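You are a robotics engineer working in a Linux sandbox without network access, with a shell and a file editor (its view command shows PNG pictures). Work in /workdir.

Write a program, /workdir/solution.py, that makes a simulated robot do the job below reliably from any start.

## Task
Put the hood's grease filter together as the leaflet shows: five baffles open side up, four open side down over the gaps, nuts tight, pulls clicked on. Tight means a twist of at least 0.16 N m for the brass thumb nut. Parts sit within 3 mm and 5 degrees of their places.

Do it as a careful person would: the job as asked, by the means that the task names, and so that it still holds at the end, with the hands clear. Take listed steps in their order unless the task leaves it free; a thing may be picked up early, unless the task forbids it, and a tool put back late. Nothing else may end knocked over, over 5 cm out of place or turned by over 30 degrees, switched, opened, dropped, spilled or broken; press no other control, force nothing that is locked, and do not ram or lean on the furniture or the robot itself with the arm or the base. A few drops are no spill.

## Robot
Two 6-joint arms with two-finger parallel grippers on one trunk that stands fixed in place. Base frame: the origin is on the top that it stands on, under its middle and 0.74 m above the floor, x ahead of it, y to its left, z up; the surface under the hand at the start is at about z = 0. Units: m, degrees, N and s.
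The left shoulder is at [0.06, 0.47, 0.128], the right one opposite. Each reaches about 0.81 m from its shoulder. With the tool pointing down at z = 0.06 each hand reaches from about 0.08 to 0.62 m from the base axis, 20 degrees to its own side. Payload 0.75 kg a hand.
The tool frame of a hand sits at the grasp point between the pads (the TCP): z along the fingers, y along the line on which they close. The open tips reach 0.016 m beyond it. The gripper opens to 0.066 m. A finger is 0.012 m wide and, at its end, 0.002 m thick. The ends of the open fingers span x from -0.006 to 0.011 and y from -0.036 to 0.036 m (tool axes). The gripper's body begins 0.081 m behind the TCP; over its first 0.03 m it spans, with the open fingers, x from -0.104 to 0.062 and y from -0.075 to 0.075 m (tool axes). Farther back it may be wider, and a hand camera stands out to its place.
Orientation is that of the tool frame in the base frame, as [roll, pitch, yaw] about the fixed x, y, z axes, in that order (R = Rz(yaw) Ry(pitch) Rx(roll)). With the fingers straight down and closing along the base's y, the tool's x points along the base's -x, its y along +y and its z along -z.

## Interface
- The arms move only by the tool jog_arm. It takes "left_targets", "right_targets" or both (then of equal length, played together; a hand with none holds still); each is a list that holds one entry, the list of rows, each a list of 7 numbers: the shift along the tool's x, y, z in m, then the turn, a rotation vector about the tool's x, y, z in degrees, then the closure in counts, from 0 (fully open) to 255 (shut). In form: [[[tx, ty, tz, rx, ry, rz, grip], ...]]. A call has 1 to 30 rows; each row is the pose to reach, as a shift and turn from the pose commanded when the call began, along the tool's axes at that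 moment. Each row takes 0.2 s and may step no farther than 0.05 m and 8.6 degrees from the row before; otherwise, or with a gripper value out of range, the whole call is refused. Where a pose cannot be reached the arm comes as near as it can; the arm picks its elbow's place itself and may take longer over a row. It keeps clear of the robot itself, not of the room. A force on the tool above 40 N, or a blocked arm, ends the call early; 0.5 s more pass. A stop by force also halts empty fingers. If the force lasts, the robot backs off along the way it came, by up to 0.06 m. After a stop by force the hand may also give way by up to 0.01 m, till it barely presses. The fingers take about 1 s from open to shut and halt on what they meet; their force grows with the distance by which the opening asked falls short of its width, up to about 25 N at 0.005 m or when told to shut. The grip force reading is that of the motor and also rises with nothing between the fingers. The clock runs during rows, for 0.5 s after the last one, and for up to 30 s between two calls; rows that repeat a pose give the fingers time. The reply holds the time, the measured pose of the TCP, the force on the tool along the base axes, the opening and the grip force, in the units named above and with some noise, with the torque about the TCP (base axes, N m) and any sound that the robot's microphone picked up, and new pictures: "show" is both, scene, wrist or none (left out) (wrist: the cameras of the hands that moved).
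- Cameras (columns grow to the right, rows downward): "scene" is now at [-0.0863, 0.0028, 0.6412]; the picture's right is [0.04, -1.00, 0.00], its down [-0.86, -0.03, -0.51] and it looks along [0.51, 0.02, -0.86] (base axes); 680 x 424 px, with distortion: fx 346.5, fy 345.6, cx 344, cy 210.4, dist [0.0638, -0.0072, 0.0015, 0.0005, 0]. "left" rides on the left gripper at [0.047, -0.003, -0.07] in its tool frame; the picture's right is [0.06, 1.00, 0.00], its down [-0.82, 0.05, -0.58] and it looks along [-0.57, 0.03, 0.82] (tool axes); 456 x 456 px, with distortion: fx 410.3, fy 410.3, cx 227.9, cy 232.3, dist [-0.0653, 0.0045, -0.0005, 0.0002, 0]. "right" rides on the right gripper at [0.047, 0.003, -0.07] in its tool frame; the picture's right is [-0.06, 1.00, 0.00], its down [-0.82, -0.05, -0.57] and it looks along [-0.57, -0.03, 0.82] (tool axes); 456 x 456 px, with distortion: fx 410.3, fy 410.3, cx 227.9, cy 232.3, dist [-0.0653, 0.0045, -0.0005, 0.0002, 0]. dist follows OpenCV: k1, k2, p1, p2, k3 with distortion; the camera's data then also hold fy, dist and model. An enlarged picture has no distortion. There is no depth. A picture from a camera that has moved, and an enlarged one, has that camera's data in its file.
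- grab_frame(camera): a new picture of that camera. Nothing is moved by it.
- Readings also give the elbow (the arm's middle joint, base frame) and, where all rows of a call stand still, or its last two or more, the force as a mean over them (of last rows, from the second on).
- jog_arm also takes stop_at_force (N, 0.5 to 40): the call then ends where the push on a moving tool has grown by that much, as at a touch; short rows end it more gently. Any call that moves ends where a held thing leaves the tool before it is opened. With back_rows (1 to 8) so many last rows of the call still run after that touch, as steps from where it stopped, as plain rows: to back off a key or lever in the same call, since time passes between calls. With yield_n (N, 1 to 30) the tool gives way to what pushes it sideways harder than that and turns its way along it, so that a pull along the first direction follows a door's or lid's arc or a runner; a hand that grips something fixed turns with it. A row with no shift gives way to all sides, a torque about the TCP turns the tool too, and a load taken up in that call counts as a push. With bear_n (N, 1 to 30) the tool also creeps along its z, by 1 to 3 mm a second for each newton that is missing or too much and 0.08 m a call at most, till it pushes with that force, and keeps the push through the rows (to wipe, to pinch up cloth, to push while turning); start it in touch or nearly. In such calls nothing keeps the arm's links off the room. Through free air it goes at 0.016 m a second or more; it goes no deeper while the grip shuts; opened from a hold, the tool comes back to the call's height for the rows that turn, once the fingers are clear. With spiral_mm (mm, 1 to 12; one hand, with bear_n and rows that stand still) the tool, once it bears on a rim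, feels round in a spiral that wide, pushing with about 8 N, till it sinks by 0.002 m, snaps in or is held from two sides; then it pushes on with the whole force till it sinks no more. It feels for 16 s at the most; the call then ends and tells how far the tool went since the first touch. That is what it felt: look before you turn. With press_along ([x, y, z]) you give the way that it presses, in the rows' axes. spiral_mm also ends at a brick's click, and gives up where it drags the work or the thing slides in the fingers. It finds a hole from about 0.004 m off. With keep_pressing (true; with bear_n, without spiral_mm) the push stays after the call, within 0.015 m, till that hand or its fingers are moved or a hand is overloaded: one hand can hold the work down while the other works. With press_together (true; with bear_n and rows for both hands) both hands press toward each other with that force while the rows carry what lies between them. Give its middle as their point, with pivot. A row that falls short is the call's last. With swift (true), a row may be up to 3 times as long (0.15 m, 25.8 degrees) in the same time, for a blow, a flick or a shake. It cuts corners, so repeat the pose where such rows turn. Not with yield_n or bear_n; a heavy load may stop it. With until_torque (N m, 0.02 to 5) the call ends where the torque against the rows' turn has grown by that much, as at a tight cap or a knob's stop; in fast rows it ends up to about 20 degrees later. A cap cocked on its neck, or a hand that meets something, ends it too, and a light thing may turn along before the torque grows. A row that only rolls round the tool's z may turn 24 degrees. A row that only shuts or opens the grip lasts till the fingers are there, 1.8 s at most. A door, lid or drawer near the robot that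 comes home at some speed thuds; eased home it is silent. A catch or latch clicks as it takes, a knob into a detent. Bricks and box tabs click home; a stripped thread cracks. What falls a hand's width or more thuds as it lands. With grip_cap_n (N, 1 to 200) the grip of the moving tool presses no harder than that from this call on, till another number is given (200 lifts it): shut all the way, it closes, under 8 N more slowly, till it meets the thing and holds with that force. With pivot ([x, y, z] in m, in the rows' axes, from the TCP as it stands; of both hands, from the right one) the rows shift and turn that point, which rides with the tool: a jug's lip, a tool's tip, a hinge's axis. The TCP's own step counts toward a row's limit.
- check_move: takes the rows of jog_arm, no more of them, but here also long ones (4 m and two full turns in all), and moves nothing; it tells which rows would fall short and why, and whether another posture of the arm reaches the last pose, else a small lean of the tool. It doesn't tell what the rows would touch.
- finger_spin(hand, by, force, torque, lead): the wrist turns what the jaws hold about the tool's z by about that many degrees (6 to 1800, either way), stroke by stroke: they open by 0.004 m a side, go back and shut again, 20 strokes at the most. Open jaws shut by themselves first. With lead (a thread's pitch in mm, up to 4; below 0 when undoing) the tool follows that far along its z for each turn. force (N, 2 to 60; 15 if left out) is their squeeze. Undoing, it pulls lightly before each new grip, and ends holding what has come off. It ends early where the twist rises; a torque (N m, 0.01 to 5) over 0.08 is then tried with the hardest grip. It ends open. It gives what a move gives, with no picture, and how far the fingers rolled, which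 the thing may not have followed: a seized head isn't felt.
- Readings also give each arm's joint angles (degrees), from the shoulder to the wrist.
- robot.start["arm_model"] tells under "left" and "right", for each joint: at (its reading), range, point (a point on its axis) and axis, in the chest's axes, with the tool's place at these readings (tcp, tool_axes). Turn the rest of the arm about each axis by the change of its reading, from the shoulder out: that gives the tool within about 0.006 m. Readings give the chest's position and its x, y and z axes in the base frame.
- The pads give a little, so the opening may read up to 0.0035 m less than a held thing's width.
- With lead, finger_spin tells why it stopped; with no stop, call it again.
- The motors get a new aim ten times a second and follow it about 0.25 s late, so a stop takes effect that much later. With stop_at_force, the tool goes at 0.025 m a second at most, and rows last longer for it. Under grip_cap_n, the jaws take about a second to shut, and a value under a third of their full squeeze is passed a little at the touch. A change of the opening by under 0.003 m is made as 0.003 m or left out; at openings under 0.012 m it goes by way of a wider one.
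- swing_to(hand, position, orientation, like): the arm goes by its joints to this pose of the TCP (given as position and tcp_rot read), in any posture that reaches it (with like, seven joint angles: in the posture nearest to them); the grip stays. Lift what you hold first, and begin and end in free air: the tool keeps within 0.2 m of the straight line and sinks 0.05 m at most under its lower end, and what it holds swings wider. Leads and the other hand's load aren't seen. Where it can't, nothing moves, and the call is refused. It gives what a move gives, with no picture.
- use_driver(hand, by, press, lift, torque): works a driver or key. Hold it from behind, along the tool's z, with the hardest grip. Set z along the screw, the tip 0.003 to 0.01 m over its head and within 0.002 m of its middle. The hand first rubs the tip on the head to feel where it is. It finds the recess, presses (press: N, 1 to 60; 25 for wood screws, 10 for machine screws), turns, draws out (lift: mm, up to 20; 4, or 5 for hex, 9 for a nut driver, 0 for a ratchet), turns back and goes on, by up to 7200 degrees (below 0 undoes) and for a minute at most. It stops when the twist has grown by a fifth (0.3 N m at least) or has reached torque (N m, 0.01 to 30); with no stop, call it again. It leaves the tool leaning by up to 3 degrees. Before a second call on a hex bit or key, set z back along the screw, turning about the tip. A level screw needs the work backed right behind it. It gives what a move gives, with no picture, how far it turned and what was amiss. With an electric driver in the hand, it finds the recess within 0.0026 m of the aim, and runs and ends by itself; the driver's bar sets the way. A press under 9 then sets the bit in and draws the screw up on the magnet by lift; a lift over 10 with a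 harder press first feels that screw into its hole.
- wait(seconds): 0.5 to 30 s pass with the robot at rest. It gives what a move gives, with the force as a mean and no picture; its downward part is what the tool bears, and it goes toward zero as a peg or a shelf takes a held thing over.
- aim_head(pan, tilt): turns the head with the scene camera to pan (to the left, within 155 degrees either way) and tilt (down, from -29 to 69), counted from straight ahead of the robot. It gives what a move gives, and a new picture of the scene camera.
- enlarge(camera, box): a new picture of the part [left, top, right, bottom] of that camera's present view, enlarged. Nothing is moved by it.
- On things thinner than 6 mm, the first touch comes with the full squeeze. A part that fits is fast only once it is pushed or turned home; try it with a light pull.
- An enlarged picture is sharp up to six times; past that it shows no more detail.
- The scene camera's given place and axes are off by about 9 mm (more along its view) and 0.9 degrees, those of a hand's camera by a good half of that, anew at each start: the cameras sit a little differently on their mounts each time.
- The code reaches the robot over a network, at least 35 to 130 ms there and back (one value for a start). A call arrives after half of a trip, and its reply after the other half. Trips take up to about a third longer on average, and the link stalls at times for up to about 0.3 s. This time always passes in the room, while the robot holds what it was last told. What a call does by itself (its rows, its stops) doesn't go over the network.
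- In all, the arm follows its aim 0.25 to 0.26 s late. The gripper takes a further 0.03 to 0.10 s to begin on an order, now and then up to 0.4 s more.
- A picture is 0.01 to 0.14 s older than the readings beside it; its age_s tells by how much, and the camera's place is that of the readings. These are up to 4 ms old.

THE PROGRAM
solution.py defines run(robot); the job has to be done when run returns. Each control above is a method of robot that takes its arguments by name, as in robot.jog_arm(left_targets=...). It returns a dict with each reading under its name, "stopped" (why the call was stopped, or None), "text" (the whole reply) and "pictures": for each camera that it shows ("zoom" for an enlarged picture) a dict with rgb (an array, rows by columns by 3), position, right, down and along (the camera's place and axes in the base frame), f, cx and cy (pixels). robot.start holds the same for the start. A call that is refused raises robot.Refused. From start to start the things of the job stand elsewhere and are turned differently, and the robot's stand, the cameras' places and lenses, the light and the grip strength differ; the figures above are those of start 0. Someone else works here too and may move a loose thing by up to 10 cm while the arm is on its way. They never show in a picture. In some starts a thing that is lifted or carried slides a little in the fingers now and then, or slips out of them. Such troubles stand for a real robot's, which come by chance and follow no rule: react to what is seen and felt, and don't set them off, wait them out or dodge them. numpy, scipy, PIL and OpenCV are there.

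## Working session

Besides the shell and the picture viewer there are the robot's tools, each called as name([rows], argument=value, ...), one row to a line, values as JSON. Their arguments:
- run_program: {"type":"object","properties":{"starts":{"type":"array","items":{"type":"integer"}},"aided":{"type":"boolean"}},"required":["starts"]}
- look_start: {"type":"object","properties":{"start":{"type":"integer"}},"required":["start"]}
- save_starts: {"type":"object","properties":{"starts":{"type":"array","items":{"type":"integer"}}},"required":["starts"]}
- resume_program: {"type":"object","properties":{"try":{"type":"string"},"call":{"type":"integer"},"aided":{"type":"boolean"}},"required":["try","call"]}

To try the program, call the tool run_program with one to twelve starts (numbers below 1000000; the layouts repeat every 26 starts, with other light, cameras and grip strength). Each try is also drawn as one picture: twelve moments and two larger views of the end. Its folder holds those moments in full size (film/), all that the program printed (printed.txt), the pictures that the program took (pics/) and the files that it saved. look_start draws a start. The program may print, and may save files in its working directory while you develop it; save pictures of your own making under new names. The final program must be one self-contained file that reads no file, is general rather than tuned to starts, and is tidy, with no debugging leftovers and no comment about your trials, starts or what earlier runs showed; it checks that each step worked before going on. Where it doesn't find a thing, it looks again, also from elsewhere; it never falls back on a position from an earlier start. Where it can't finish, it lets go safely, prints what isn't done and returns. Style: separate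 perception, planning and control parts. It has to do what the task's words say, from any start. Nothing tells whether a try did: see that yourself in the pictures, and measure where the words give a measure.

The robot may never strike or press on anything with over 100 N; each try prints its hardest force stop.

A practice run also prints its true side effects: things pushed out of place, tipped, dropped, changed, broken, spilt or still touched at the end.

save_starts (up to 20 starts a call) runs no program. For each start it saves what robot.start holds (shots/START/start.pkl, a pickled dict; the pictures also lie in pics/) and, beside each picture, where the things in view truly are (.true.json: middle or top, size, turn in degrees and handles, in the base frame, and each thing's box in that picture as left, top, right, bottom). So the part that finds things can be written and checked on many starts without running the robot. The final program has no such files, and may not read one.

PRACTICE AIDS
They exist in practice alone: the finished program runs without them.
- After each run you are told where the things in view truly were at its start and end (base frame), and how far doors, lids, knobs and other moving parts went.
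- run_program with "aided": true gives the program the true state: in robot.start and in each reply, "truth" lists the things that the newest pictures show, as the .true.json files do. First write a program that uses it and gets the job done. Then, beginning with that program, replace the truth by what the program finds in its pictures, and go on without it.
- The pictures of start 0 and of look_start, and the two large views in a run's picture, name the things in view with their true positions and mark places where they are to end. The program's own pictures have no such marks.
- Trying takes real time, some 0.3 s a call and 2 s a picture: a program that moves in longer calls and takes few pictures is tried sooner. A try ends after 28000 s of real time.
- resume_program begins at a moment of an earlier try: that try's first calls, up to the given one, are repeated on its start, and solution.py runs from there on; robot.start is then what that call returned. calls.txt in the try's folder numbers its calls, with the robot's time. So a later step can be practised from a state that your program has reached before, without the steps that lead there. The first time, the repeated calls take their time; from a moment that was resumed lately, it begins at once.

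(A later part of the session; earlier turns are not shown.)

```bash
cd /workdir; cat src/a_geometry.py src/b_models.py
```

```text
"""Assembles the cooker hood's grease filter with two arms.

The file has five parts: geometry, part models, perception, control and planning.
Lengths are in metres, angles in radians unless a name says otherwise, and a pose is a 4 x 4 matrix.
"""
import functools
import itertools
import math

import cv2
import numpy as np
from scipy.optimize import linear_sum_assignment
from scipy.spatial import ConvexHull
from scipy.spatial.transform import Rotation

MM = 0.001
DEG = math.pi / 180
X, Y, Z = np.eye(3)
SIDES = ("left", "right")


# ======================================================================================
# Geometry
# ======================================================================================

def rot(vector):
    """Rotation matrix of a rotation vector."""
    return cv2.Rodrigues(np.asarray(vector, float))[0]


def rotvec(matrix):
    return Rotation.from_matrix(matrix[:3, :3]).as_rotvec()


def pose(position=(0, 0, 0), rotation=None):
    result = np.eye(4)
    result[:3, 3] = position
    if rotation is not None:
        result[:3, :3] = rotation[:3, :3]
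    return result


def shift(x=0.0, y=0.0, z=0.0):
    return pose((x, y, z))


def turn(axis, angle):
    return pose(rotation=rot(np.asarray(axis) * angle))


def flat(x, y, z, yaw):
    return pose((x, y, z), rot(Z * yaw))


def inv(t):
    return pose(-t[:3, :3].T @ t[:3, 3], t[:3, :3].T)


def nudge(six):
    """The small pose given by a shift and a rotation vector."""
    return pose(six[:3], rot(six[3:6]))


def offset(t):
    """Shift and rotation vector of a pose."""
    return np.r_[t[:3, 3], rotvec(t)]


def moved(t, six):
    """The pose shifted and turned about its own origin, along the world's axes."""
    return pose(t[:3, 3] + six[:3], rot(six[3:6]) @ t[:3, :3])


def gap(start, end):
    """What `moved` needs to get from one pose to the other."""
    return np.r_[end[:3, 3] - start[:3, 3], rotvec(end[:3, :3] @ start[:3, :3].T)]


def between(start, end, share):
    return moved(start, gap(start, end) * share)


def about(point, t):
    """The same motion, with its turn made about a point."""
    return pose(point) @ t @ pose(-np.asarray(point))


def carry(t, points):
    """Points moved by a pose, or by each of a stack of poses."""
    return np.asarray(points, float) @ np.swapaxes(t[..., :3, :3], -1, -2) + t[..., None, :3, 3]


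def norm(vector):
    return float(np.linalg.norm(vector))


def unit(vector):
    return np.asarray(vector, float) / norm(vector)


def wrap(angle, period=2 * math.pi):
    return (angle + period / 2) % period - period / 2


def heading(t):
    """Direction of a pose's x axis, seen from above."""
    return math.atan2(t[1, 0], t[0, 0])


def spread(shift_mm, turn_deg):
    """Six standard deviations; each argument is one number or three."""
    return np.r_[np.ones(3) * shift_mm * MM, np.ones(3) * turn_deg * DEG]


def box(x, y, z):
    return np.array(list(itertools.product(x, y, z)), float)


def lathe(profile, x=0.0, y=0.0, sides=24):
    """Corners of an upright round body with the given (radius, height) rings."""
    angles = np.arange(sides) * 2 * math.pi / sides
    return np.array([[x + r * math.cos(a), y + r * math.sin(a), z] for r, z in profile for a in angles])


class Shape:
    """A union of convex solids (given by their corners, in mm), with points sampled along its edges."""

    def __init__(self, solids, holes=(), step=2.0):
        hulls = [ConvexHull(np.asarray(corners) * MM) for corners in solids]
        faces = [np.unique(hull.equations.round(7), axis=0) for hull in hulls]
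        self.solids = [(planes, hull.points[hull.vertices]) for planes, hull in zip(faces, hulls)]
        self.corners = np.vstack([corners for _, corners in self.solids])
        self.triangles = np.vstack([hull.points[hull.simplices] for hull in hulls])
        self.planes = np.vstack(faces)
        self.first_plane = np.cumsum([0] + [len(f) for f in faces[:-1]])
        edges = [edge for hull in hulls for edge in self._hull_edges(hull, step * MM)]
        edges += [self._hole_edge(*hole) for hole in holes]
        points, tangents, side_a, side_b, kind = (np.concatenate(column) for column in zip(*edges))
        edge = np.concatenate([np.full(len(e[0]), i) for i, e in enumerate(edges)])
        keep = (kind == self.RIM) | self._on_outline(points, tangents, kind)
        self.points, self.tangents, self.kind, self.edge = points[keep], tangents[keep], kind[keep], edge[keep]
        self.side_a, self.side_b = side_a[keep], side_b[keep]

    CREASE, ROUND, RIM = 0, 1, 2

    def _hull_edges(self, hull, step):
        for i, (triangle, neighbours) in enumerate(zip(hull.simplices, hull.neighbors)):
            for k, j in enumerate(neighbours):
                a, b = hull.equations[i, :3], hull.equations[j, :3]
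                if j < i or a @ b > 0.9999:
                    continue
                start, end = hull.points[np.delete(triangle, k)]
                count = max(1, round(norm(end - start) / step))
                points = start + np.outer((np.arange(count) + 0.5) / count, end - start)
                kind = self.ROUND if a @ b > math.cos(32 * DEG) else self.CREASE
                yield (points, *(np.tile(v, (count, 1)) for v in (unit(end - start), a, b)), np.full(count, kind))

    def _hole_edge(self, x, y, z, radius, facing):
        angles = np.arange(16) * math.pi / 8
        tangents = np.c_[-np.sin(angles), np.cos(angles), np.zeros(16)]
        normals = np.tile(Z * facing, (16, 1))
        return lathe([(radius, z)], x, y, 16) * MM, tangents, normals, normals, np.full(16, self.RIM)

    def _on_outline(self, points, tangents, kind):
        """False where an edge of one solid is buried in the union or lies in one of its faces."""
        u = np.cross(tangents, unit([0.31, 0.57, 0.76]))
        u /= np.linalg.norm(u, axis=1, keepdims=True)
        v = np.cross(tangents, u)
        angles = np.arange(12) * math.pi / 6 + 0.05
        filled = sum((self.distance(points + 0.1 * MM * (u * math.cos(a) + v * math.sin(a))) < 0).astype(int)
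                     for a in angles)
        return np.where(kind == self.ROUND, filled <= 6, (filled != 6) & (filled < 12))

    @functools.cache
    def skin(self, step):
        """The corners, and points all over the surface about a step apart."""
        points = []
        for a, b, c in self.triangles:
            shares = np.linspace(0, 1, math.ceil(2 * max(norm(b - a), norm(c - a), norm(c - b)) / step) + 1)
            u, v = (grid.reshape(-1, 1) for grid in np.meshgrid(shares, shares))
            points.append(a + u * (b - a) + u * v * (c - b))
        points = np.vstack(points)
        return np.vstack([self.corners, points[np.unique(points // step, axis=0, return_index=True)[1]]])

    def distance(self, points):
        """A lower bound of the distance from the surface; negative inside."""
        heights = points @ self.planes[:, :3].T + self.planes[:, 3]
        return np.maximum.reduceat(heights, self.first_plane, axis=1).min(axis=1)

    def hides(self, eye, points, margin=-0.12 * MM):
        """Whether the shape, grown by the margin, lies between the eye and each point."""
        at_eye = self.planes[:, :3] @ eye + self.planes[:, 3] - margin
        slope = (points - eye) @ self.planes[:, :3].T
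        slope[np.abs(slope) < 1e-12] = 1e-12
        crossing = -at_eye / slope
        enter = np.maximum.reduceat(np.where(slope < 0, crossing, 0.0), self.first_plane, axis=1)
        leave = np.minimum.reduceat(np.where(slope > 0, crossing, 1.0), self.first_plane, axis=1)
        return (np.maximum(enter, 0.0) < np.minimum(leave, 1.0)).any(axis=1)

    def facing(self, eye):
        """Indices of the edge points that can show to an eye, before hiding is considered."""
        towards = eye - self.points
        a, b = (towards * self.side_a).sum(axis=1) > 0, (towards * self.side_b).sum(axis=1) > 0
        return np.flatnonzero(np.where(self.kind == self.ROUND, a != b, a | b))
# ======================================================================================
# Models of the parts and of the robot
# ======================================================================================

def frame_solids():
    """The frame, with its origin on the table under its middle and x along the baffles."""
    for s in (1, -1):
        yield box((s * 106.7, s * 136), (-144, 144), (0, 28))
        yield box((-106.7, 106.7), (s * 126.2, s * 144), (0, 28))
        yield box((s * 89, s * 106.7), (-126.2, 126.2), (0, 4))
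        yield lathe([(3, 28), (3, 38)], 0, s * 135, 16)
        for y in (-100, 100):
            yield lathe([(3, 28), (3, 49)], s * 121, y, 16)
        for k in range(-4, 5):
            y, foot = 24 * k, 21.7 if k % 2 else 4
            yield np.vstack([box((s * 99, s * 106.7), (y - 2.75, y + 2.75), (foot, 25)),
                             box((s * 100.5, s * 106.7), (y - 1.2, y + 1.2), (28.1,))])
            if k % 2:
                yield box((s * 91, s * 106.7), (y - 5.8, y + 5.8), (4, foot))


def baffle_solids():
    """A baffle with its open side up: two walls and a web with a notch in each end."""
    yield box((-97.3, 97.3), (-3.3, 3.3), (-7, -6.5))
    for s in (1, -1):
        yield box((-105, 105), (s * 15.5, s * 16), (-7, 7))
        yield box((-105, 105), (s * 3.3, s * 15.5), (-7, -6.5))


FRAME = Shape(frame_solids())
BAFFLE = Shape(baffle_solids())
BAR = Shape([box((-144, 144), (-18, 18), (-3, 3))],
            holes=[(x, 0, 3 * face, 3.35, face) for x in (-100, 100) for face in (1, -1)])
NUT = Shape([lathe([(12.9, -3.2), (12.9, 5.5), (11.9, 6.5)]), lathe([(8, -6.5), (8, -3.2)])],
            holes=[(0, 0, 6.5, 3.3, 1), (0, 0, -6.5, 3.3, -1)])
PULL = Shape([lathe([(12.3, 1), (12.3, 9.5), (8.8, 13.3), (4, 14)]), lathe([(5.7, -3), (5.7, 1)]),
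              lathe([(7.8, -14), (7.8, -8), (5.7, -3)])])
LEAFLET = Shape([[(x, y, z) for y in (-210, 210) for x, z in ((0, 0), (102, 279), (104, 0))]], step=6)
BACKDROP = Shape([[(x, y, z) for y in (-222, 222) for x, z in ((-10, 0), (95, 290), (170, 290), (170, 0))],
                  box((165, 400), (-900, 900), (0, 900))], step=300)
MAT = Shape([box((-152, 152), (-149, 149), (0, 9))], step=4)
BAR_RESTS = Shape([box((x - 7, x + 7), (-23, 23), (-12, -3)) for x in (-60, 60)], step=50)

GRIPPER = Shape([box((-32, 32), (-75, 75), (-115, -81)), box((-126, -32), (-25, 25), (-150, -81)),
                 box((32, 62), (-15, 15), (-110, -58)), box((-35, 35), (-35, 35), (-235, -115))], step=12)
LINK = Shape([box((-32, 32), (-28, 28), (0, 300))], step=30)
ARM_BASE = Shape([lathe([(115, 0), (115, 22)], sides=12), lathe([(75, 0), (75, 170)], sides=12),
                  box((-205, 0), (-70, 70), (0, 70))], step=100)
HEAD_POLE = Shape([lathe([(55, 0), (55, 700)], sides=12)], step=300)
FINGER_TIP = 16 * MM
FINGER_MIDDLE = 4 * MM
PINCH = np.array([FINGER_MIDDLE, 0, FINGER_TIP - 4 * MM])
FULL_OPENING = 66 * MM


@functools.cache
def fingers(opening_mm):
    sections = ((16, (-1.3, 9.2), (0, 1.5)), (-50, (-25.5, 25), (6.8, 25)), (-81, (-25.5, 28), (10, 34)))
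    return Shape([[(x, s * (opening_mm / 2 + y), z) for z, xs, ys in sections for x in xs for y in ys]
                  for s in (1, -1)], step=8)


@functools.cache
def finger_faces(opening_mm):
    """The outlines of the fingers' inner faces, which the hand's own camera sees."""
    corners = ((-1.3, -0.1, 16), (9.2, -0.1, 16), (20.3, 7, -50), (-25.5, 6.7, -50))
    return Shape([[(x, s * (opening_mm / 2 + y), z) for x, y, z in corners] for s in (1, -1)])


@functools.cache
def hand_probes(opening_mm):
    """Points all over the fingers and the gripper; those near the fingertips lie closer together."""
    fine = fingers(opening_mm).skin(4 * MM)
    return np.vstack([fine[fine[:, 2] > -28 * MM], fingers(opening_mm).skin(20 * MM), GRIPPER.skin(25 * MM)])


class Kind:
    """A sort of thing: its shape, the turns that leave it unchanged, how it can lie, and how it can be held.

    A grip is the tool's pose in the part's axes; the fingers close along the part's y, over `width`.
    `ends` are the points by which a misfit is measured, and `outlines` the rectangles that it shows from above.
    """

    def __init__(self, name, count, shape, symmetries, rests, ends, outlines=(), width=0.0, mass=0.0, grips=()):
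        self.name, self.count, self.shape, self.width, self.mass = name, count, shape, width * MM, mass
        self.symmetries, self.rests, self.grips = np.array(symmetries), rests, np.array(grips)
        self.ends, self.outlines = np.array(ends) * MM, np.array(outlines) * MM
        self.is_round = not outlines

    def resting(self, rest, x, y, level, yaw=0.0):
        """The pose in which it lies in this way on a level surface."""
        return flat(x, y, level - carry(rest, self.shape.corners)[:, 2].min(), yaw) @ rest


def grip_at(x, z, depth, approach_deg):
    """The grip whose fingertips reach `depth` beyond a point of the part (mm), coming from that far off its z."""
    return (shift(x * MM, 0, z * MM) @ turn(Y, math.pi + approach_deg * DEG)
            @ shift(-FINGER_MIDDLE, 0, depth * MM - FINGER_TIP))


def both_ends(x):
    return [(-x, 0, 0), (x, 0, 0)]


UPRIGHT, INVERTED = np.eye(4), turn(X, math.pi)
SPINS = [turn(Z, k * 15 * DEG) for k in range(24)]
HALF_TURNS = SPINS[::12]
LEANS, ALL_ROUND = range(-30, 31, 10), np.arange(-180, 180, 7.5)

FRAMES = Kind("frame", 1, FRAME, [UPRIGHT], [UPRIGHT], both_ends(121), [(272, 288), (213.4, 252.4)], width=36.5,
              grips=[flat(-117.7 * MM, 0, 0, yaw * DEG) @ grip_at(0, 23, 4, lean) for yaw in (90, -90) for lean in LEANS])
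MATS = Kind("mat", 2, MAT, HALF_TURNS, [UPRIGHT], both_ends(150), [(304, 298)])
LEAFLETS = Kind("leaflet", 1, LEAFLET, [UPRIGHT], [UPRIGHT], both_ends(50), [(104, 420)])
BAFFLES = Kind("baffle", 9, BAFFLE, HALF_TURNS, [UPRIGHT, INVERTED], both_ends(105), [(210, 32)], width=32, mass=0.05,
               grips=[grip_at(x, 0, 4, side + lean) for side in (0, 180) for x in range(-75, 76, 15) for lean in LEANS])
BARS = Kind("clamp bar", 2, BAR, HALF_TURNS + [s @ INVERTED for s in HALF_TURNS], [UPRIGHT], both_ends(100),
            [(288, 36)], width=36, mass=0.15, grips=[grip_at(x, 0, 2.5, lean) for x in range(-45, 46, 15) for lean in LEANS])
NUTS = Kind("thumb nut", 4, NUT, SPINS, [UPRIGHT, INVERTED] + [s @ turn(Y, 55 * DEG) for s in SPINS[::3]],
            [(0, 0, -6.5)], width=25, mass=0.03, grips=[grip_at(0, 0.5, 3, approach) for approach in ALL_ROUND])
PULLS = Kind("pull", 2, PULL, SPINS, [UPRIGHT, INVERTED] + [s @ turn(Y, 90 * DEG) for s in SPINS[::3]],
             [(0, 0, -14)], width=24, mass=0.01, grips=[grip_at(0, 5, 5, approach) for approach in ALL_ROUND])
KINDS = (FRAMES, LEAFLETS, BARS, MATS, BAFFLES, NUTS, PULLS)


class Seat:
    """A part's place in the frame.

    Merely laid on, the part rests `proud` above it. From `entry` above that, it may meet the frame on its way down.
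    """

    def __init__(self, name, kind, place_mm, rotation, entry_mm, proud_mm=0.0):
        self.name, self.kind, self.entry, self.proud = name, kind, entry_mm * MM, proud_mm * MM
        self.place = pose(np.array(place_mm) * MM, rotation)
        self.thing, self.done = None, False

    def above(self, height):
        """The part's pose in the frame's axes, this far above where it rests when laid on."""
        return shift(z=self.proud + height) @ self.place


def leaflet_steps():
    """The seats of each step of the leaflet, in its order."""
    return [[Seat("lower baffle", BAFFLES, (0, y, 11), UPRIGHT, 24) for y in range(-96, 97, 48)],
            [Seat("upper baffle", BAFFLES, (0, y, 15.2), INVERTED, 20) for y in range(-72, 73, 48)],
            [Seat("clamp bar", BARS, (x, 0, 31), turn(Z, 90 * DEG), 21) for x in (-121, 121)],
            [Seat("thumb nut", NUTS, (x, y, 40.5), UPRIGHT, 8.5, 6.5) for x in (-121, 121) for y in (-100, 100)],
            [Seat("pull", PULLS, (0, y, 42), UPRIGHT, 9, 1) for y in (-135, 135)]]


class Linkage:
    """An arm's geometry. Its joints are waist, shoulder, elbow, forearm roll, wrist pitch and wrist roll."""

    UPPER_ARM, FOREARM, HAND = 0.3059, 0.3, 0.2
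    WAIST_INWARD, WAIST_OUTWARD, STRAIGHTEST = 75.5 * DEG, 63.5 * DEG, 16 * DEG

    def __init__(self, shoulder):
        self.shoulder = np.asarray(shoulder, float)
        self.outward = math.copysign(1, shoulder[1])
        waist = sorted([self.outward * self.WAIST_OUTWARD, -self.outward * self.WAIST_INWARD])
        self.lowest = np.r_[waist[0], -88 * DEG, self.STRAIGHTEST, np.radians([-170, 14, -172])]
        self.highest = np.r_[waist[1], np.radians([78, 162, 170, 122, 172])]

    def links(self, joints):
        """Poses of the upper arm at the shoulder, the forearm at the elbow, and the tool."""
        waist, shoulder, elbow, twist, pitch, roll = joints
        upper = rot(Z * waist) @ rot(Y * shoulder)
        fore = upper @ rot(Y * elbow)
        hand = fore @ rot(Z * twist) @ rot(Y * pitch) @ rot(Z * roll)
        middle = self.shoulder + self.UPPER_ARM * upper[:, 2]
        return (pose(self.shoulder, upper), pose(middle, fore),
                pose(middle + self.FOREARM * fore[:, 2] + self.HAND * hand[:, 2], hand))

    def tool(self, joints):
        return self.links(joints)[2]

    def solve(self, tool):
        """Joint angles, elbow up, for a tool pose or a stack of them; the elbow is straight if it is too far."""
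        x, y, z = np.moveaxis(tool[..., :3, 3] - self.HAND * tool[..., :3, 2] - self.shoulder, -1, 0)
        a, b = self.UPPER_ARM, self.FOREARM
        waist = np.arctan2(y, x)
        elbow = np.arccos(np.clip((x * x + y * y + z * z - a * a - b * b) / (2 * a * b), -1, 1))
        shoulder = np.arctan2(np.hypot(x, y), z) - np.arctan2(b * np.sin(elbow), a + b * np.cos(elbow))
        outward = np.stack([np.cos(waist), np.sin(waist), 0 * waist], axis=-1)
        c, s = np.cos(shoulder + elbow)[..., None], np.sin(shoulder + elbow)[..., None]
        m = np.stack([c * outward - s * Z, np.cross(Z, outward), s * outward + c * Z], axis=-2) @ tool[..., :3, :3]
        return np.stack([waist, shoulder, elbow, np.arctan2(m[..., 1, 2], m[..., 0, 2]),
                         np.arccos(np.clip(m[..., 2, 2], -1, 1)), np.arctan2(m[..., 2, 1], -m[..., 2, 0])], axis=-1)

    def leeway(self, joints):
        """How far each joint is from the nearer end of its range."""
        return np.minimum(joints - self.lowest, self.highest - joints)

    def weight_torques(self, joints, load):
        """What the arm's own weight and a load at the fingers (kg) ask of each joint, in N m."""
        upper, fore, tool = self.links(joints)
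        elbow, tip = fore[:3, 3], tool[:3, 3]
        wrist = tip - self.HAND * tool[:3, 2]
        masses = [(0.8, (self.shoulder + elbow) / 2), (0.9, (elbow + wrist) / 2), (0.9, (wrist + tip) / 2), (load, tip)]
        pitch_axis = fore[:3, :3] @ rot(Z * joints[3]) @ Y
        axes = [(self.shoulder, upper[:3, 1], 0), (elbow, upper[:3, 1], 1), (wrist, fore[:3, 2], 2), (wrist, pitch_axis, 2)]
        torques = [sum(9.81 * mass * np.cross(Z, centre - point) @ axis for mass, centre in masses[first:])
                   for point, axis, first in axes]
        return np.r_[0.0, torques, 0.0]
```

```bash
cd /workdir; cat src/c_fit.py src/d_belief.py
```

```text
# ======================================================================================
# Perception: fitting shapes to pictures
# ======================================================================================

def edge_field(log_picture):
    """Edge strength between 0 and 1 at each pixel, as a vector at twice the angle of the edge's normal."""
    smooth = cv2.GaussianBlur(log_picture, (0, 0), 0.9)
    gx, gy = (cv2.Sobel(smooth, cv2.CV_32F, dx, 1 - dx, scale=0.125) for dx in (1, 0))
    xx, yy, xy = (cv2.GaussianBlur((a * b).mean(axis=2), (0, 0), 0.9) for a, b in ((gx, gx), (gy, gy), (gx, gy)))
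    floor = 4 * float(np.median(xx + yy)) + 0.012 ** 2
    return np.dstack([xx - yy, 2 * xy]) / (xx + yy + floor)[..., None]


class View:
    """One picture with its lens and the camera pose that the robot reports for it."""

    def __init__(self, picture):
        self.rgb = np.ascontiguousarray(picture["rgb"])
        self.size = np.array(self.rgb.shape[1::-1])
        self.focal = np.array([picture["f"], picture.get("fy", picture["f"])], float)
        self.centre = np.array([picture["cx"], picture["cy"]], float) - 0.5
        self.lens = np.array(picture.get("dist", np.zeros(5)), float)
        axes = np.c_[picture["right"], picture["down"], picture["along"]]
        self.reported = pose(picture["position"], Rotation.from_matrix(axes).as_matrix())
        self.log = np.log(self.rgb.astype(np.float32) + 20.0)
        self._maps = {}

    def project(self, points):
        """Pixels of points given in the camera's axes."""
        xy = points[:, :2] / np.maximum(points[:, 2:], 1e-3)
        if self.lens.any():
            k1, k2, p1, p2, _ = self.lens
            x, y = np.clip(xy, -2.0, 2.0).T
            r2 = x * x + y * y
            radial = 1 + k1 * r2 + k2 * r2 * r2
            xy = np.c_[x * radial + 2 * p1 * x * y + p2 * (r2 + 2 * x * x),
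                       y * radial + 2 * p2 * x * y + p1 * (r2 + 2 * y * y)]
        return xy * self.focal + self.centre

    def rays(self, pixels):
        """Directions, in the camera's axes, of the given pixels."""
        matrix = np.array([[self.focal[0], 0, self.centre[0]], [0, self.focal[1], self.centre[1]], [0, 0, 1]])
        xy = cv2.undistortPoints(np.asarray(pixels, float).reshape(-1, 1, 2), matrix, self.lens).reshape(-1, 2)
        return np.c_[xy, np.ones(len(xy))]

    def contains(self, pixels, border=3):
        return ((pixels >= border) & (pixels <= self.size - 1 - border)).all(axis=1)

    def edge_map(self, blur):
        if 0 not in self._maps:
            self._maps[0] = edge_field(self.log)
        if blur not in self._maps:
            self._maps[blur] = cv2.GaussianBlur(self._maps[0], (0, 0), blur)
        return self._maps[blur]

    def edge_profiles(self, pixels, normals, reach):
        """Strength of steps and thin lines across each pixel, at half-pixel offsets along its normal."""
        across = np.arange(-reach - 3, reach + 3.1, 0.5)
        along = np.array([-2.0, -1.0, 0.0, 1.0, 2.0])
        grid = (pixels[:, None, None] + across[None, None, :, None] * normals[:, None, None]
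                + along[None, :, None, None] * (normals[:, ::-1] * [-1, 1])[:, None, None])
        grid = grid.reshape(len(pixels), -1, 2).astype(np.float32)
        values = cv2.remap(self.log, grid, None, cv2.INTER_LINEAR, borderMode=cv2.BORDER_REPLICATE)
        values = values.reshape(len(pixels), len(along), -1, 3).mean(axis=1)
        s = np.arange(-3, 3.1, 0.5) / 0.9
        odd, even = s * np.exp(-s * s / 2), (1 - s * s) * np.exp(-s * s / 2)
        even -= even.mean()
        windows = np.lib.stride_tricks.sliding_window_view(values, len(s), axis=1)
        energy = (windows @ odd) ** 2 + 0.8 * (windows @ even) ** 2
        return across[6:-6], np.sqrt(energy.mean(axis=2)) / odd.clip(0).sum()


class Fit:
    """Lays the edges of a shape on a picture.

    `place` gives the shape's pose in the camera's axes from six unknowns of zero mean and unit deviation, and
    `blockers` gives from them the (shape, pose, margin) of whatever may hide it. `support` is the share of the
    edges that were found, and `extent` tells how much of the shape was in sight.
    """

    MOST_POINTS = 500

    def __init__(self, view, shape, place, blockers):
        self.view, self.shape, self.place, self.blockers = view, shape, place, blockers
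        self.unknowns, self.information = np.zeros(6), np.zeros((6, 6))
        self.support = self.extent = 0.0
        if self._choose() and self._search() and self._choose():
            for reach in (5, 4, 3, 2, 2, 2):
                self._refine(reach)
        self.merit = self.support - 0.008 * float(self.unknowns @ self.unknowns)

    def _choose(self):
        """Picks the edge points that should be visible, and tells whether there are enough."""
        shape, view, in_camera = self.shape, self.view, self.place(self.unknowns)
        eye = inv(in_camera)[:3, 3]
        index = shape.facing(eye)
        points = carry(in_camera, shape.points[index])
        pixels = view.project(points)
        ahead = view.project(points + MM * shape.tangents[index] @ in_camera[:3, :3].T) - pixels
        good = view.contains(pixels) & (points[:, 2] > 0.02)
        good &= np.linalg.norm(ahead, axis=1) > 0.3 * MM * view.focal[0] / np.maximum(points[:, 2], 0.02)
        cells = np.c_[pixels // 5, np.arctan2(ahead[:, 1], ahead[:, 0]) % math.pi // 0.8, shape.edge[index]][good]
        index = index[good][np.unique(cells, axis=0, return_index=True)[1]]
        index = np.random.default_rng(0).permutation(index)[:3 * self.MOST_POINTS]
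        index = index[~shape.hides(eye, shape.points[index])]
        for other, placed, margin in self.blockers(self.unknowns):
            to_other = inv(placed)
            index = index[~other.hides(to_other[:3, 3], carry(to_other @ in_camera, shape.points[index]), margin)]
        self.chosen = index[:self.MOST_POINTS]
        edges = shape.edge[self.chosen]
        self.weight = np.bincount(edges, minlength=1)[edges] ** -0.4
        self.extent = float(self.weight.sum())
        return len(self.chosen) >= 6

    def pixels(self, unknowns, ahead=0.0):
        points = self.shape.points[self.chosen] + ahead * self.shape.tangents[self.chosen]
        return self.view.project(carry(self.place(unknowns), points))

    def _linearise(self):
        """Pixels of the chosen points, their edge normals, and how the pixels move with the unknowns."""
        pixels = self.pixels(self.unknowns)
        along = self.pixels(self.unknowns, 0.1 * MM) - pixels
        normals = along[:, ::-1] * [-1, 1] / (np.linalg.norm(along, axis=1, keepdims=True) + 1e-12)
        slopes = np.stack([self.pixels(self.unknowns + step) - pixels for step in np.eye(6) * 0.01], axis=2) / 0.01
        return pixels, normals, slopes

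    def _search(self, tries=1200):
        """Coarse to fine random search for the place where most edge points meet edges of their direction."""
        random = np.random.default_rng(1)
        pixels, normals, slopes = self._linearise()
        nx, ny = normals.T
        direction = (np.c_[nx * nx - ny * ny, 2 * nx * ny] * self.weight[:, None] / self.extent).astype(np.float32)
        slopes = slopes.reshape(-1, 6)
        gains, modes = np.linalg.eigh(2 * slopes.T @ slopes / len(slopes))
        gains = np.sqrt(gains.clip(1e-9))

        def scores(steps, blur):
            grid = (pixels.ravel() + steps @ slopes.T).astype(np.float32).reshape(len(steps), -1, 2)
            found = cv2.remap(self.view.edge_map(blur), grid, None, cv2.INTER_LINEAR).reshape(len(steps), -1)
            return found @ direction.ravel() * max(1.0, blur / 2) - 0.004 * (steps ** 2).sum(axis=1)

        steps = np.vstack([np.zeros(6), random.normal(size=(2 * tries, 6))])
        for blur in [b for b in (14, 9, 6, 4, 4, 2.5, 2.5) if b < 0.45 * gains.max()] + [1.5, 1.5, 1.0]:
            best = steps[np.argsort(-scores(steps, blur))[:tries // 20]]
            parents = best[(len(best) * random.random(tries) ** 2).astype(int)]
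            scale = np.minimum(0.6, blur / gains) * random.uniform(0.2, 1.1, (tries, 1))
            steps = np.vstack([best, parents + (random.normal(size=parents.shape) * scale) @ modes.T])
        self.unknowns = steps[np.argmax(scores(steps, 1.0))]
        return True

    def _refine(self, reach):
        """One robust least-squares step towards the nearest strong edges."""
        pixels, normals, slopes = self._linearise()
        offsets, strength = self.view.edge_profiles(pixels, normals, reach + 1)
        middle = strength[:, 1:-1]
        peak = (middle >= strength[:, :-2]) & (middle > strength[:, 2:])
        merit = peak * middle / (middle + 0.08) * np.exp(-0.5 * (offsets[1:-1] / (0.7 * reach)) ** 2)
        row, best = np.arange(len(pixels)), merit.argmax(axis=1)
        before, at, after = (strength[row, best + k] for k in range(3))
        misses = offsets[best + 1] + 0.25 * ((before - after) / (before - 2 * at + after - 1e-9)).clip(-1, 1)
        weights = self.weight * peak[row, best] * at ** 2 / (at ** 2 + 0.045 ** 2) * self.view.contains(pixels, 1)
        self.found = weights * (np.abs(misses) < 1.6) / self.weight
        self.support = float(self.found @ self.weight / self.extent)
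        rows, step = np.einsum("ni,nik->nk", normals, slopes), np.zeros(6)
        for _ in range(4):
            robust = weights / (1 + ((misses - rows @ step) / (0.45 * reach)) ** 2) / 1.3 ** 2
            self.information = rows.T @ (rows * robust[:, None])
            step = np.linalg.solve(self.information + np.eye(6), rows.T @ (robust * misses) - self.unknowns)
        self.unknowns = self.unknowns + step
# ======================================================================================
# Perception: what the robot believes about itself and the things
# ======================================================================================

class Belief:
    """A Kalman filter over the small errors of every calibration and pose, kept in blocks of six."""

    def __init__(self):
        self.mean, self.covariance = np.zeros(0), np.zeros((0, 0))

    def add(self, deviations):
        block = np.arange(6) + len(self.mean)
        self.mean, self.covariance = np.pad(self.mean, (0, 6)), np.pad(self.covariance, (0, 6))
        self.loosen(block, deviations)
        return block

    def loosen(self, block, deviations, axes=np.eye(3)):
        """Adds doubt along and about the given axes."""
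        modes = np.kron(np.eye(2), axes) * deviations
        self.covariance[np.ix_(block, block)] += modes @ modes.T

    def fade(self, block, keep, deviations):
        """Keeps a share of what is known of a block and replaces the rest by fresh uncertainty."""
        self.mean[block] *= keep
        self.covariance[block] *= keep
        self.covariance[:, block] *= keep
        self.loosen(block, deviations * math.sqrt(1 - keep ** 2))

    def modes(self, body, other):
        """The six independent changes of the state that make up the doubt about one body's pose in another's axes."""
        index = np.union1d(body.unknowns, other.unknowns)
        back = inv(inv(other.pose()) @ body.pose())
        slopes = np.zeros((6, len(self.mean)))
        for i in index:
            state = self.mean.copy()
            state[i] += 1e-5
            slopes[:, i] = offset(back @ inv(other.pose(state)) @ body.pose(state)) * [1, 1, 1, 0.1, 0.1, 0.1] / 1e-5
        variances, directions = np.linalg.eigh(slopes @ self.covariance @ slopes.T)
        return self.covariance @ slopes.T @ directions / np.sqrt(variances.clip(1e-14))

    def fit(self, view, camera, body, shape, blockers):
        """Fits a body's shape to a picture, within the present doubt.

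        `blockers` gives, for a state, the (shape, pose, margin) of whatever may hide the body.
        """
        modes = self.modes(body, camera)

        def place(unknowns):
            state = self.mean + modes @ unknowns
            return inv(camera.pose(state)) @ body.pose(state)

        def in_the_way(unknowns):
            state = self.mean + modes @ unknowns
            to_camera = inv(camera.pose(state))
            return [(other, to_camera @ placed, margin) for other, placed, margin in blockers(state)]

        fit = Fit(view, shape, place, in_the_way)
        fit.modes = modes
        return fit

    def accept(self, fit):
        self.mean = self.mean + fit.modes @ fit.unknowns
        self.covariance -= fit.modes @ (np.eye(6) - np.linalg.inv(np.eye(6) + fit.information)) @ fit.modes.T


class Body:
    """Something whose pose, on a parent or in the room, is known up to one block of the belief."""

    def __init__(self, belief, parent, nominal, deviations):
        self.belief, self.parent, self.nominal = belief, parent, nominal
        self.block = belief.add(deviations)

    def put(self, parent, nominal, deviations):
        """Starts afresh from a pose in the parent's axes."""
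        self.parent, self.nominal = parent, nominal
        self.belief.fade(self.block, 0.0, deviations)

    def loosen(self, deviations):
        """Adds doubt along and about its own axes."""
        self.belief.loosen(self.block, deviations)

    @property
    def unknowns(self):
        return np.r_[self.block, self.parent.unknowns] if self.parent else self.block

    def local(self, state=None):
        return self.nominal @ nudge((self.belief.mean if state is None else state)[self.block])

    def pose(self, state=None):
        return self.parent.pose(state) @ self.local(state) if self.parent else self.local(state)


class Hand:
    """Where an arm's tool truly is, given what its motors read: the arm's base, its joints' zeros and its
    camera all sit a little off, and some slack changes with the posture."""

    SLACK = np.radians([0.07, 0.08, 0.08, 0.15, 0.15, 0.15])

    def __init__(self, belief, side, start):
        self.belief, self.side = belief, side
        shoulder = np.add(start["chest position"], start["arm_model"][side]["point"][1])
        self.linkage = Linkage(shoulder)
        self.base = Body(belief, None, pose(shoulder), spread(5, 0.4))
        self.zeros = belief.add(np.radians([1.5, 1.5, 1.5, 3.5, 2.5, 3.5]))
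        self.slack = belief.add(self.SLACK)
        self.camera = Body(belief, self, np.eye(4), spread((3, 3, 6), 0.35))
        self.unknowns = np.r_[self.base.block, self.zeros, self.slack]
        self.mounts = []
        self.joints = None
        self.read(start)

    def read(self, reply):
        """Takes over the readings of a reply."""
        angles = Rotation.from_euler("xyz", reply[self.side + "_tcp_rot"], degrees=True)
        self.reading = pose(reply[self.side + "_position"], angles.as_matrix())
        self.opening = reply[self.side + "_gripper_width"]
        self._move_to(self.linkage.solve(self.reading))

    def read_view(self, view):
        """Takes the posture from the pose that came with the hand's picture, which is finer than the reading."""
        self.mounts.append(offset(inv(self.reading) @ view.reported))
        self.camera.nominal = nudge(np.median(self.mounts, axis=0))
        self._move_to(self.linkage.solve(view.reported @ inv(self.camera.nominal)))

    def _move_to(self, joints):
        if self.joints is not None:
            self.belief.fade(self.slack, math.exp(-norm(joints - self.joints) / (40 * DEG)), self.SLACK)
        self.joints = joints

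    def _stand(self, state):
        return self.base.pose(state) @ pose(-self.linkage.shoulder)

    def links(self, joints, state=None):
        """True poses of the upper arm, the forearm and the tool at these readings."""
        state = self.belief.mean if state is None else state
        stand = self._stand(state)
        return [stand @ link for link in self.linkage.links(joints + state[self.zeros] + state[self.slack])]

    def pose(self, state=None):
        return self.links(self.joints, state)[2]

    def solids(self, joints, state=None):
        """The (shape, pose) of the arm's pieces, with the fingers first."""
        upper, fore, tool = self.links(joints, state)
        return [(fingers(round(self.opening / MM)), tool), (GRIPPER, tool), (LINK, fore), (LINK, upper)]

    def joints_for(self, target):
        """The readings at which the tool truly has this pose (or each of a stack), whether or not they are possible."""
        state = self.belief.mean
        joints = self.linkage.solve(inv(self._stand(state)) @ target)
        joints = np.where(joints[..., 2:3] == 0, joints, joints - state[self.zeros] - state[self.slack])
        return wrap(joints)

    def leeway(self, target):
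        """How far each joint stays inside its range at this pose, or at each of a stack."""
        return self.linkage.leeway(self.joints_for(target))

    def leaned(self, target):
        """The pose, leaning about the fingertips towards the shoulder as far as is needed to reach it."""
        if self.joints_for(target)[2] > Linkage.STRAIGHTEST:
            return target
        axis = unit(np.cross(-target[:3, 2], self.linkage.shoulder - target[:3, 3]))
        tips = carry(target, [PINCH])[0]
        poses = np.array([about(tips, turn(axis, angle)) @ target for angle in np.arange(0, 50, 0.25) * DEG])
        return poses[np.argmax(self.joints_for(poses)[:, 2] > Linkage.STRAIGHTEST)]
```

```bash
cd /workdir; cat src/e_eyes.py src/f_finder.py
```

```text
# ======================================================================================
# Perception: the bench and the things on it
# ======================================================================================

class Thing(Body):
    """The frame, a part, a mat or the leaflet. Its parent is the hand that holds it or the frame that it sits in."""

    def __init__(self, belief, kind):
        super().__init__(belief, None, np.eye(4), spread(0, 0))
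        self.kind, self.shape = kind, kind.shape
        self.found, self.setbacks = False, 0

    def set_loose(self, place, deviations):
        """Starts afresh from a pose in the room; the doubt is along its heading, across it and upward."""
        self.put(None, place, spread(0, 0))
        self.belief.loosen(self.block, deviations, place[:3, :3].T @ rot(Z * heading(place)))

    def misfit(self, target):
        """How far its ends are from those at a target pose: the most sideways, and the highest."""
        misses = carry(self.pose(), self.kind.ends) - carry(target, self.kind.ends)
        return float(np.hypot(misses[:, 0], misses[:, 1]).max()), float(misses[:, 2].max())


class Relief:
    """The height of whatever stands on the table, as a grid."""

    CELL = 1.5 * MM
    CORNER, SIZE = np.array([-0.24, -0.9]), np.array([760, 1200])

    def __init__(self, solids):
        self.tight = np.zeros(self.SIZE, np.float32)
        for shape, place in solids:
            for planes, corners in shape.solids:
                normals = planes[:, :3] @ place[:3, :3].T
                self._add(normals, planes[:, 3] - normals @ place[:3, 3], carry(place, corners))
        self.roomy = cv2.dilate(self.tight, np.ones((5, 5)))

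    def _cells(self, points):
        return ((points[..., :2] - self.CORNER) / self.CELL + 0.5).astype(int).clip(0, self.SIZE - 1)

    def _add(self, normals, offsets, corners):
        low, high = self._cells(corners.min(axis=0) - self.CELL), self._cells(corners.max(axis=0) + self.CELL) + 1
        xs, ys = (self.CORNER[k] + self.CELL * np.arange(low[k], high[k]) for k in (0, 1))
        offsets = offsets - 0.6 * self.CELL * np.hypot(normals[:, 0], normals[:, 1])
        room = -(xs[:, None, None] * normals[:, 0] + ys[:, None] * normals[:, 1] + offsets)
        up = normals[:, 2] > 1e-4
        top = (room[..., up] / normals[up, 2]).min(axis=2)
        inside = (room[..., ~up] >= top[..., None] * normals[~up, 2]).all(axis=2)
        window = self.tight[low[0]:high[0], low[1]:high[1]]
        np.maximum(window, np.where(inside, np.minimum(top, corners[:, 2].max()), 0), out=window)

    def under(self, points, roomy=False):
        """The heights at these points; `roomy` counts in what stands a few millimetres beside them."""
        cells = self._cells(points)
        return (self.roomy if roomy else self.tight)[cells[..., 0], cells[..., 1]]

    def headroom(self, points, roomy=False):
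        """How far the lowest of each set of points stays above it."""
        return (points[..., 2] - self.under(points, roomy)).min(axis=-1)


class Bench:
    """Everything that is known about the robot's arms and what stands around them."""

    def __init__(self, start):
        self.belief = Belief()
        self.hands = {side: Hand(self.belief, side, start) for side in SIDES}
        self.things = [Thing(self.belief, kind) for kind in KINDS for _ in range(kind.count)]
        self.frame, self.leaflet = self.things[:2]
        self.fixtures = [(HEAD_POLE, np.eye(4))]
        self.fixtures += [(ARM_BASE, shift(*hand.linkage.shoulder[:2])) for hand in self.hands.values()]

    def found(self):
        return [thing for thing in self.things if thing.found]

    def missing(self, kind):
        return [thing for thing in self.things if thing.kind is kind and not thing.found]

    def loose(self, kind):
        return [thing for thing in self.found() if thing.kind is kind and thing.parent is None]

    def held(self, side):
        return next((thing for thing in self.found() if thing.parent is self.hands[side]), None)

    def relief(self, without=()):
        """The relief of all that is not held. The leaflet counts with a margin and with the wall behind it."""
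        standing = [thing for thing in self.found() if thing not in without and not isinstance(thing.parent, Hand)]
        return Relief(self.fixtures + [(BACKDROP if thing is self.leaflet else thing.shape, thing.pose())
                                       for thing in standing])


class Eyes:
    """Takes pictures and corrects the belief by them."""

    def __init__(self, link, bench):
        self.link, self.bench, self.belief, self.hands = link, bench, bench.belief, bench.hands
        self.wide = View(link.reply["pictures"]["scene"])
        self.head = Body(self.belief, None, self.wide.reported, spread((4.5, 4.5, 8), 0.6))
        for side, hand in self.hands.items():
            hand.read_view(View(link.reply["pictures"][side]))

    def from_hand(self, side):
        hand = self.hands[side]
        view = View(self.link.call("grab_frame", camera=side)["pictures"][side])
        hand.read_view(view)
        view.camera = hand.camera
        return view

    def aim_head(self, point):
        x, y, z = point - self.head.pose()[:3, 3]
        pan, tilt = math.atan2(point[1], point[0] + 0.12) / DEG, math.atan2(-z, math.hypot(x, y)) / DEG
        self.wide = View(self.link.call("aim_head", pan=pan, tilt=min(tilt, 68.0))["pictures"]["scene"])
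        self.head.nominal = self.wide.reported

    def from_head(self, points, border=0.02):
        """An enlarged picture of the head's camera that holds these points."""
        if not self.wide.contains(self.wide.project(carry(inv(self.head.pose()), points)), 15).all():
            self.aim_head(points.mean(axis=0))
        local = carry(inv(self.head.pose()), points)
        pixels = self.wide.project(local)
        half = np.ptp(pixels, axis=0) / 2 + border * self.wide.focal / local[:, 2].mean()
        half = np.clip((half / self.wide.size).max(), 1 / 12, 0.45) * self.wide.size
        middle = np.clip((pixels.min(axis=0) + pixels.max(axis=0)) / 2, half, self.wide.size - half)
        corners = np.r_[middle - half, middle + half].round().astype(int).tolist()
        view = View(self.link.call("enlarge", camera="scene", box=corners)["pictures"]["zoom"])
        self.head.nominal, view.camera = view.reported, self.head
        return view

    def blockers(self, view, thing, state=None):
        """The (shape, pose, margin) of whatever may hide a thing in a picture."""
        others = [other for other in self.bench.found() if other is not thing and other.kind is not MATS]
        found = [(other.shape, other.pose(state), -0.12 * MM) for other in others]
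        for hand in self.hands.values():
            solids = hand.solids(hand.joints, state)
            found.append((*solids[0], 1.5 * MM))
            if view.camera is not hand.camera:
                found += [(*solid, 5 * MM) for solid in solids[1:]]
        return found

    def fit(self, view, thing):
        return self.belief.fit(view, view.camera, thing, thing.shape, functools.partial(self.blockers, view, thing))

    def see(self, view, thing, least=0.55, jump=None):
        """Whether the picture shows the thing about where it is believed to be; if so, the belief learns from it.

        With `jump`, the thing may also have moved by about that much since it was last seen.
        """
        fit, before = self.fit(view, thing), self.belief.covariance.copy()
        if jump is not None:
            thing.loosen(jump)
            other = self.fit(view, thing)
            if other.support >= least and other.merit > fit.merit + 0.05:
                fit = other
            else:
                self.belief.covariance = before
        if fit.support >= least:
            self.belief.accept(fit)
        return fit.support >= least

    def see_fingers(self, view, side):
        """Finds where the hand's camera sits by the outline of the empty fingers."""
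        hand = self.hands[side]
        fit = self.belief.fit(view, hand.camera, hand, finger_faces(round(hand.opening / MM)), lambda state: [])
        if fit.support >= 0.7:
            self.belief.accept(fit)
        return fit.support >= 0.7
# ======================================================================================
# Perception: searching for things
# ======================================================================================

class Overhead:
    """A picture redrawn as a map of a level plane, with x along its columns and y along its rows."""

    CELL = 1.5 * MM
    XS, YS = np.arange(-0.08, 0.76, CELL), np.arange(-0.78, 0.78, CELL)

    def __init__(self, view, height):
        camera = view.camera.pose()
        self.eye = camera[:3, 3]
        points = np.dstack([*np.meshgrid(self.XS, self.YS), np.full((len(self.YS), len(self.XS)), height)])
        local = carry(inv(camera), points.reshape(-1, 3))
        pixels = view.project(local)
        seen = (view.contains(pixels) & (local[:, 2] > 0.05)).reshape(points.shape[:2])
        x, y, columns, rows = cv2.boundingRect(seen.astype(np.uint8))
        window = np.s_[y:y + max(rows, 1), x:x + max(columns, 1)]
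        self.points, self.seen = points[window], seen[window].astype(np.uint8)
        grid = pixels.reshape(*seen.shape, 2)[window].astype(np.float32)
        blur = max(0.3, 0.4 * self.CELL * view.focal[0] / (self.eye[2] - height))
        self.log = cv2.remap(cv2.GaussianBlur(view.log, (0, 0), blur), grid, None, cv2.INTER_LINEAR,
                             borderMode=cv2.BORDER_REPLICATE)

    def _inner(self, cells):
        square = np.ones((2 * cells + 1,) * 2, np.uint8)
        return cv2.erode(self.seen, square, borderType=cv2.BORDER_CONSTANT, borderValue=0)

    @staticmethod
    def _peaks(score, least):
        return zip(*np.nonzero((score > least) & (score == cv2.dilate(score, np.ones((13, 13))))))

    def spots(self, colour, least):
        """(score, point, yaw) of the nut-sized spots in which a mix of the colours stands out from all around."""
        value = self.log @ np.float32(colour)
        around = cv2.GaussianBlur(value, (0, 0), 1.5)
        ring = np.sort([np.roll(around, (round(15 * math.cos(a)), round(15 * math.sin(a))), (0, 1))
                        for a in np.arange(8) * math.pi / 4], axis=0)
        score = (cv2.GaussianBlur(value, (0, 0), 3.5) - ring[-2]) * self._inner(15)
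        return [(score[cell], self.points[cell], 0.0) for cell in self._peaks(score, least)]

    def rectangles(self, outlines, least):
        """(score, point, yaw) of the places where edges form rectangles of these sizes about one middle."""
        field = cv2.GaussianBlur(edge_field(self.log), (0, 0), 0.8) * self._inner(3)[..., None]
        half, run, sides = math.ceil(norm(outlines[0]) / 2 / self.CELL), np.linspace(-0.5, 0.5, 400), []
        for length, width in outlines:
            end_share = max(0.3, width / (length + width))
            sides += [(np.c_[run * length, np.full(400, s * width / 2)], end_share - 1) for s in (1, -1)]
            sides += [(np.c_[np.full(400, s * length / 2), run * width], end_share) for s in (1, -1)]
        yaws, scores = np.arange(-90, 90, 2) * DEG, []
        for yaw in yaws:
            kernel = np.zeros((2 * half + 1,) * 2, np.float32)
            for points, weight in sides:
                columns, rows = (points @ rot(Z * yaw)[:2, :2].T / self.CELL + half).round().astype(int).T
                np.add.at(kernel, (rows, columns), weight / 800 / len(outlines))
            along = field @ np.float32([math.cos(2 * yaw), math.sin(2 * yaw)])
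            scores.append(cv2.filter2D(along, -1, kernel, borderType=cv2.BORDER_CONSTANT))
        score, best = np.max(scores, axis=0), np.argmax(scores, axis=0)
        return [(score[cell], self.points[cell], yaws[best[cell]]) for cell in self._peaks(score, least)]

    def candidates(self, kind):
        if kind is NUTS:
            return self.spots((0, 1, -1), 0.18)
        if kind is PULLS:
            return self.spots((0, -1, 0), 0.35)
        return self.rectangles(kind.outlines, 0.35)


class Finder:
    """Finds missing things: it lists likely places in pictures and tries each way of lying on a closer one."""

    TILES = [box((x - 0.2, x + 0.2), (y - 0.28, y + 0.28), (0,)) for y in (0.5, 0.17, -0.17, -0.5) for x in (0.2, 0.5)]

    def __init__(self, eyes):
        self.eyes, self.bench = eyes, eyes.bench
        self.refuted = []

    def search(self, kinds, areas, least):
        """Searches these areas of the table with the head's camera."""
        if any(map(self.bench.missing, kinds)):
            maps = [Overhead(self.eyes.from_head(area, 0.0), 20 * MM) for area in areas]
            for kind in kinds:
                self._verify(kind, maps, least)

    def search_view(self, kinds, view, least):
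        """Searches a picture of a hand's camera."""
        for kind in kinds:
            self._verify(kind, [Overhead(view, 20 * MM)], least, view)

    def find_leaflet(self):
        """The leaflet stands behind the frame. If it doesn't show, that place is kept clear of all the same."""
        leaflet, (x, y, _) = self.bench.leaflet, self.bench.frame.pose()[:3, 3]
        leaflet.put(None, shift(x + 0.16, y), spread((12, 15, 0.5), (0.05, 1.5, 2)))
        self.eyes.see(self.eyes.from_head(carry(leaflet.pose(), LEAFLET.corners), 0.03), leaflet, 0.5)
        leaflet.found = True

    def lose(self, thing):
        """Notes that a thing isn't where it was believed to be."""
        self.refuted.append((thing.kind, thing.pose()[:3, 3]))
        thing.found = False
        thing.set_loose(thing.pose(), spread(0, 0))

    def confirm(self, view, thing, least):
        """Whether a closer picture shows a loose part as believed, and not the other way up."""
        place, relief = thing.pose(), self.bench.relief([thing])
        places = [place] + [place @ INVERTED] * (len(thing.kind.rests) > 1)
        fit, place = self._best(view, thing, places, relief, 4)
        self._suppose(thing, place, relief, 4)
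        if fit.support >= least:
            self.bench.belief.accept(fit)
        return fit.support >= least

    def _verify(self, kind, maps, least, close_view=None):
        if not self.bench.missing(kind):
            return
        candidates = [(*candidate, overhead.eye) for overhead in maps for candidate in overhead.candidates(kind)]
        candidates.sort(key=lambda candidate: self._doubt(kind, candidate[1]) - candidate[0])
        tried, relief, budget = [], self.bench.relief(), 6 + 2 * len(self.bench.missing(kind))
        for _, point, yaw, eye in candidates:
            if len(tried) == budget or not self.bench.missing(kind):
                break
            thing = self.bench.missing(kind)[0]
            places = [self._lying(kind, rest, yaw, eye, point, relief) for rest in kind.rests]
            if (any(norm(offset(inv(place) @ places[0]) * [1, 1, 1, 0.1, 0.1, 0.1]) < 10 * MM for place in tried)
                    or self._hidden(eye, point) or self._known(kind, places[0], eye, point)):
                continue
            tried.append(places[0])
            view = close_view or self.eyes.from_head(carry(places[0], kind.shape.corners), 0.025)
            scatter = 8 if kind in (FRAMES, MATS) else 5
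            fit, place = self._best(view, thing, places, relief, scatter)
            self._suppose(thing, place, relief, scatter)
            place = thing.pose(self.bench.belief.mean + fit.modes @ fit.unknowns)
            if fit.support - min(0.25, 2 * self._overlap(kind, place)) >= least - 0.2 * (kind is MATS):
                self.bench.belief.accept(fit)
                thing.found, relief = True, self.bench.relief()

    def _doubt(self, kind, point):
        return 0.15 * sum(other is kind and norm((point - place)[:2]) < 25 * MM for other, place in self.refuted)

    def _hidden(self, eye, point):
        solids = self.bench.fixtures[1:] + [(LEAFLET, self.bench.leaflet.pose())] * self.bench.leaflet.found
        solids += [solid for hand in self.bench.hands.values() for solid in hand.solids(hand.joints)]
        outside = [(shape, inv(place)) for shape, place in solids if shape.distance(carry(inv(place), [eye]))[0] > 0.01]
        return any(shape.hides(carry(back, [eye])[0], carry(back, [point]))[0] for shape, back in outside)

    def _known(self, kind, place, eye, point):
        """Whether a candidate is something that was found before."""
        if kind.is_round:
            ray = unit(point - eye)
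            return any(norm(np.cross(other.pose()[:3, 3] - eye, ray)) < 13 * MM
                       for other in self.bench.found() if other.kind is kind)
        return self._overlap(kind, place, 20 * MM) > 0.4

    def _overlap(self, kind, place, reach=0.0):
        """The largest share of a thing at this pose that lies within another, or at most `reach` above it."""
        points, shares = carry(place, kind.shape.skin(8 * MM) * [0.97, 0.9, 0.7]), [0.0]
        for other in self.bench.found():
            local = carry(inv(other.pose()), points)
            if other.kind is FRAMES:
                shares.append((FRAME.distance(local) < reach / 4).mean())
            elif other.kind is not MATS or kind is MATS:
                low, high = other.shape.corners.min(axis=0), other.shape.corners.max(axis=0)
                shares.append(((local > low - reach * Z) & (local < high + reach * Z)).all(axis=1).mean())
        return max(shares)

    @staticmethod
    def _level(kind, place, relief):
        """The height on which a thing at this pose would balance, and whether anything under it is higher."""
        if not kind.mass:
            return 0.0, False
        reach = 5 * MM if kind.is_round else kind.ends[1, 0]
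        line = place[:3, 3] + np.outer(np.linspace(-reach, reach, 41), rot(Z * heading(place))[:, 0])
        heights = relief.under(line).reshape(-1)
        halves = heights[:21].max(), heights[20:].max()
        return float(min(halves)), bool(np.ptp(halves) > 2 * MM or min(halves) > 12 * MM)

    def _lying(self, kind, rest, yaw, eye, point, relief):
        """The pose of a thing that shows at a point of an overhead map and lies in this way on what is under it."""
        corners = carry(rest, kind.shape.corners)[:, 2]
        showing = min(np.ptp(corners), 28 * MM) * (0.6 if kind.is_round else 1.0)
        for level in np.arange(40, -1, -1) * MM:
            x, y, _ = eye + (point - eye) * (eye[2] - level - showing) / (eye[2] - point[2])
            place = kind.resting(rest, x, y, level, yaw)
            if level <= max(self._level(kind, place, relief)[0] + 0.5 * MM, 15 * MM * (kind is BARS)):
                break
        return place

    def _suppose(self, thing, place, relief, scatter_mm):
        """Sets a thing at a pose, with as much doubt about its height and tilt as what it lies on leaves."""
        uneven = self._level(thing.kind, place, relief)[1]
        tilted = abs(place[2, 2]) < math.cos(8 * DEG)
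        if thing.kind.is_round:
            height, turns = (3, (10, 10, 18)) if tilted else (3, (7, 7, 0.1)) if uneven else (0.5, (1, 1, 0.1))
        else:
            height, turns = (4, (3, 2.5, 2)) if uneven or tilted else (0.4 if thing.kind.mass else 0.05, (0.05, 0.05, 2))
        thing.set_loose(place, spread((scatter_mm, scatter_mm, 5 if thing.kind is BARS else height), turns))

    def _best(self, view, thing, places, relief, scatter_mm):
        """The best fit among several poses, of which the first is the likeliest, and that pose."""
        fits = []
        for place in places:
            self._suppose(thing, place, relief, scatter_mm)
            fits.append(self.eyes.fit(view, thing))
        best = int(np.argmax([fit.merit - 0.02 * min(k, 3) for k, fit in enumerate(fits)]))
        return fits[best], places[best]
```

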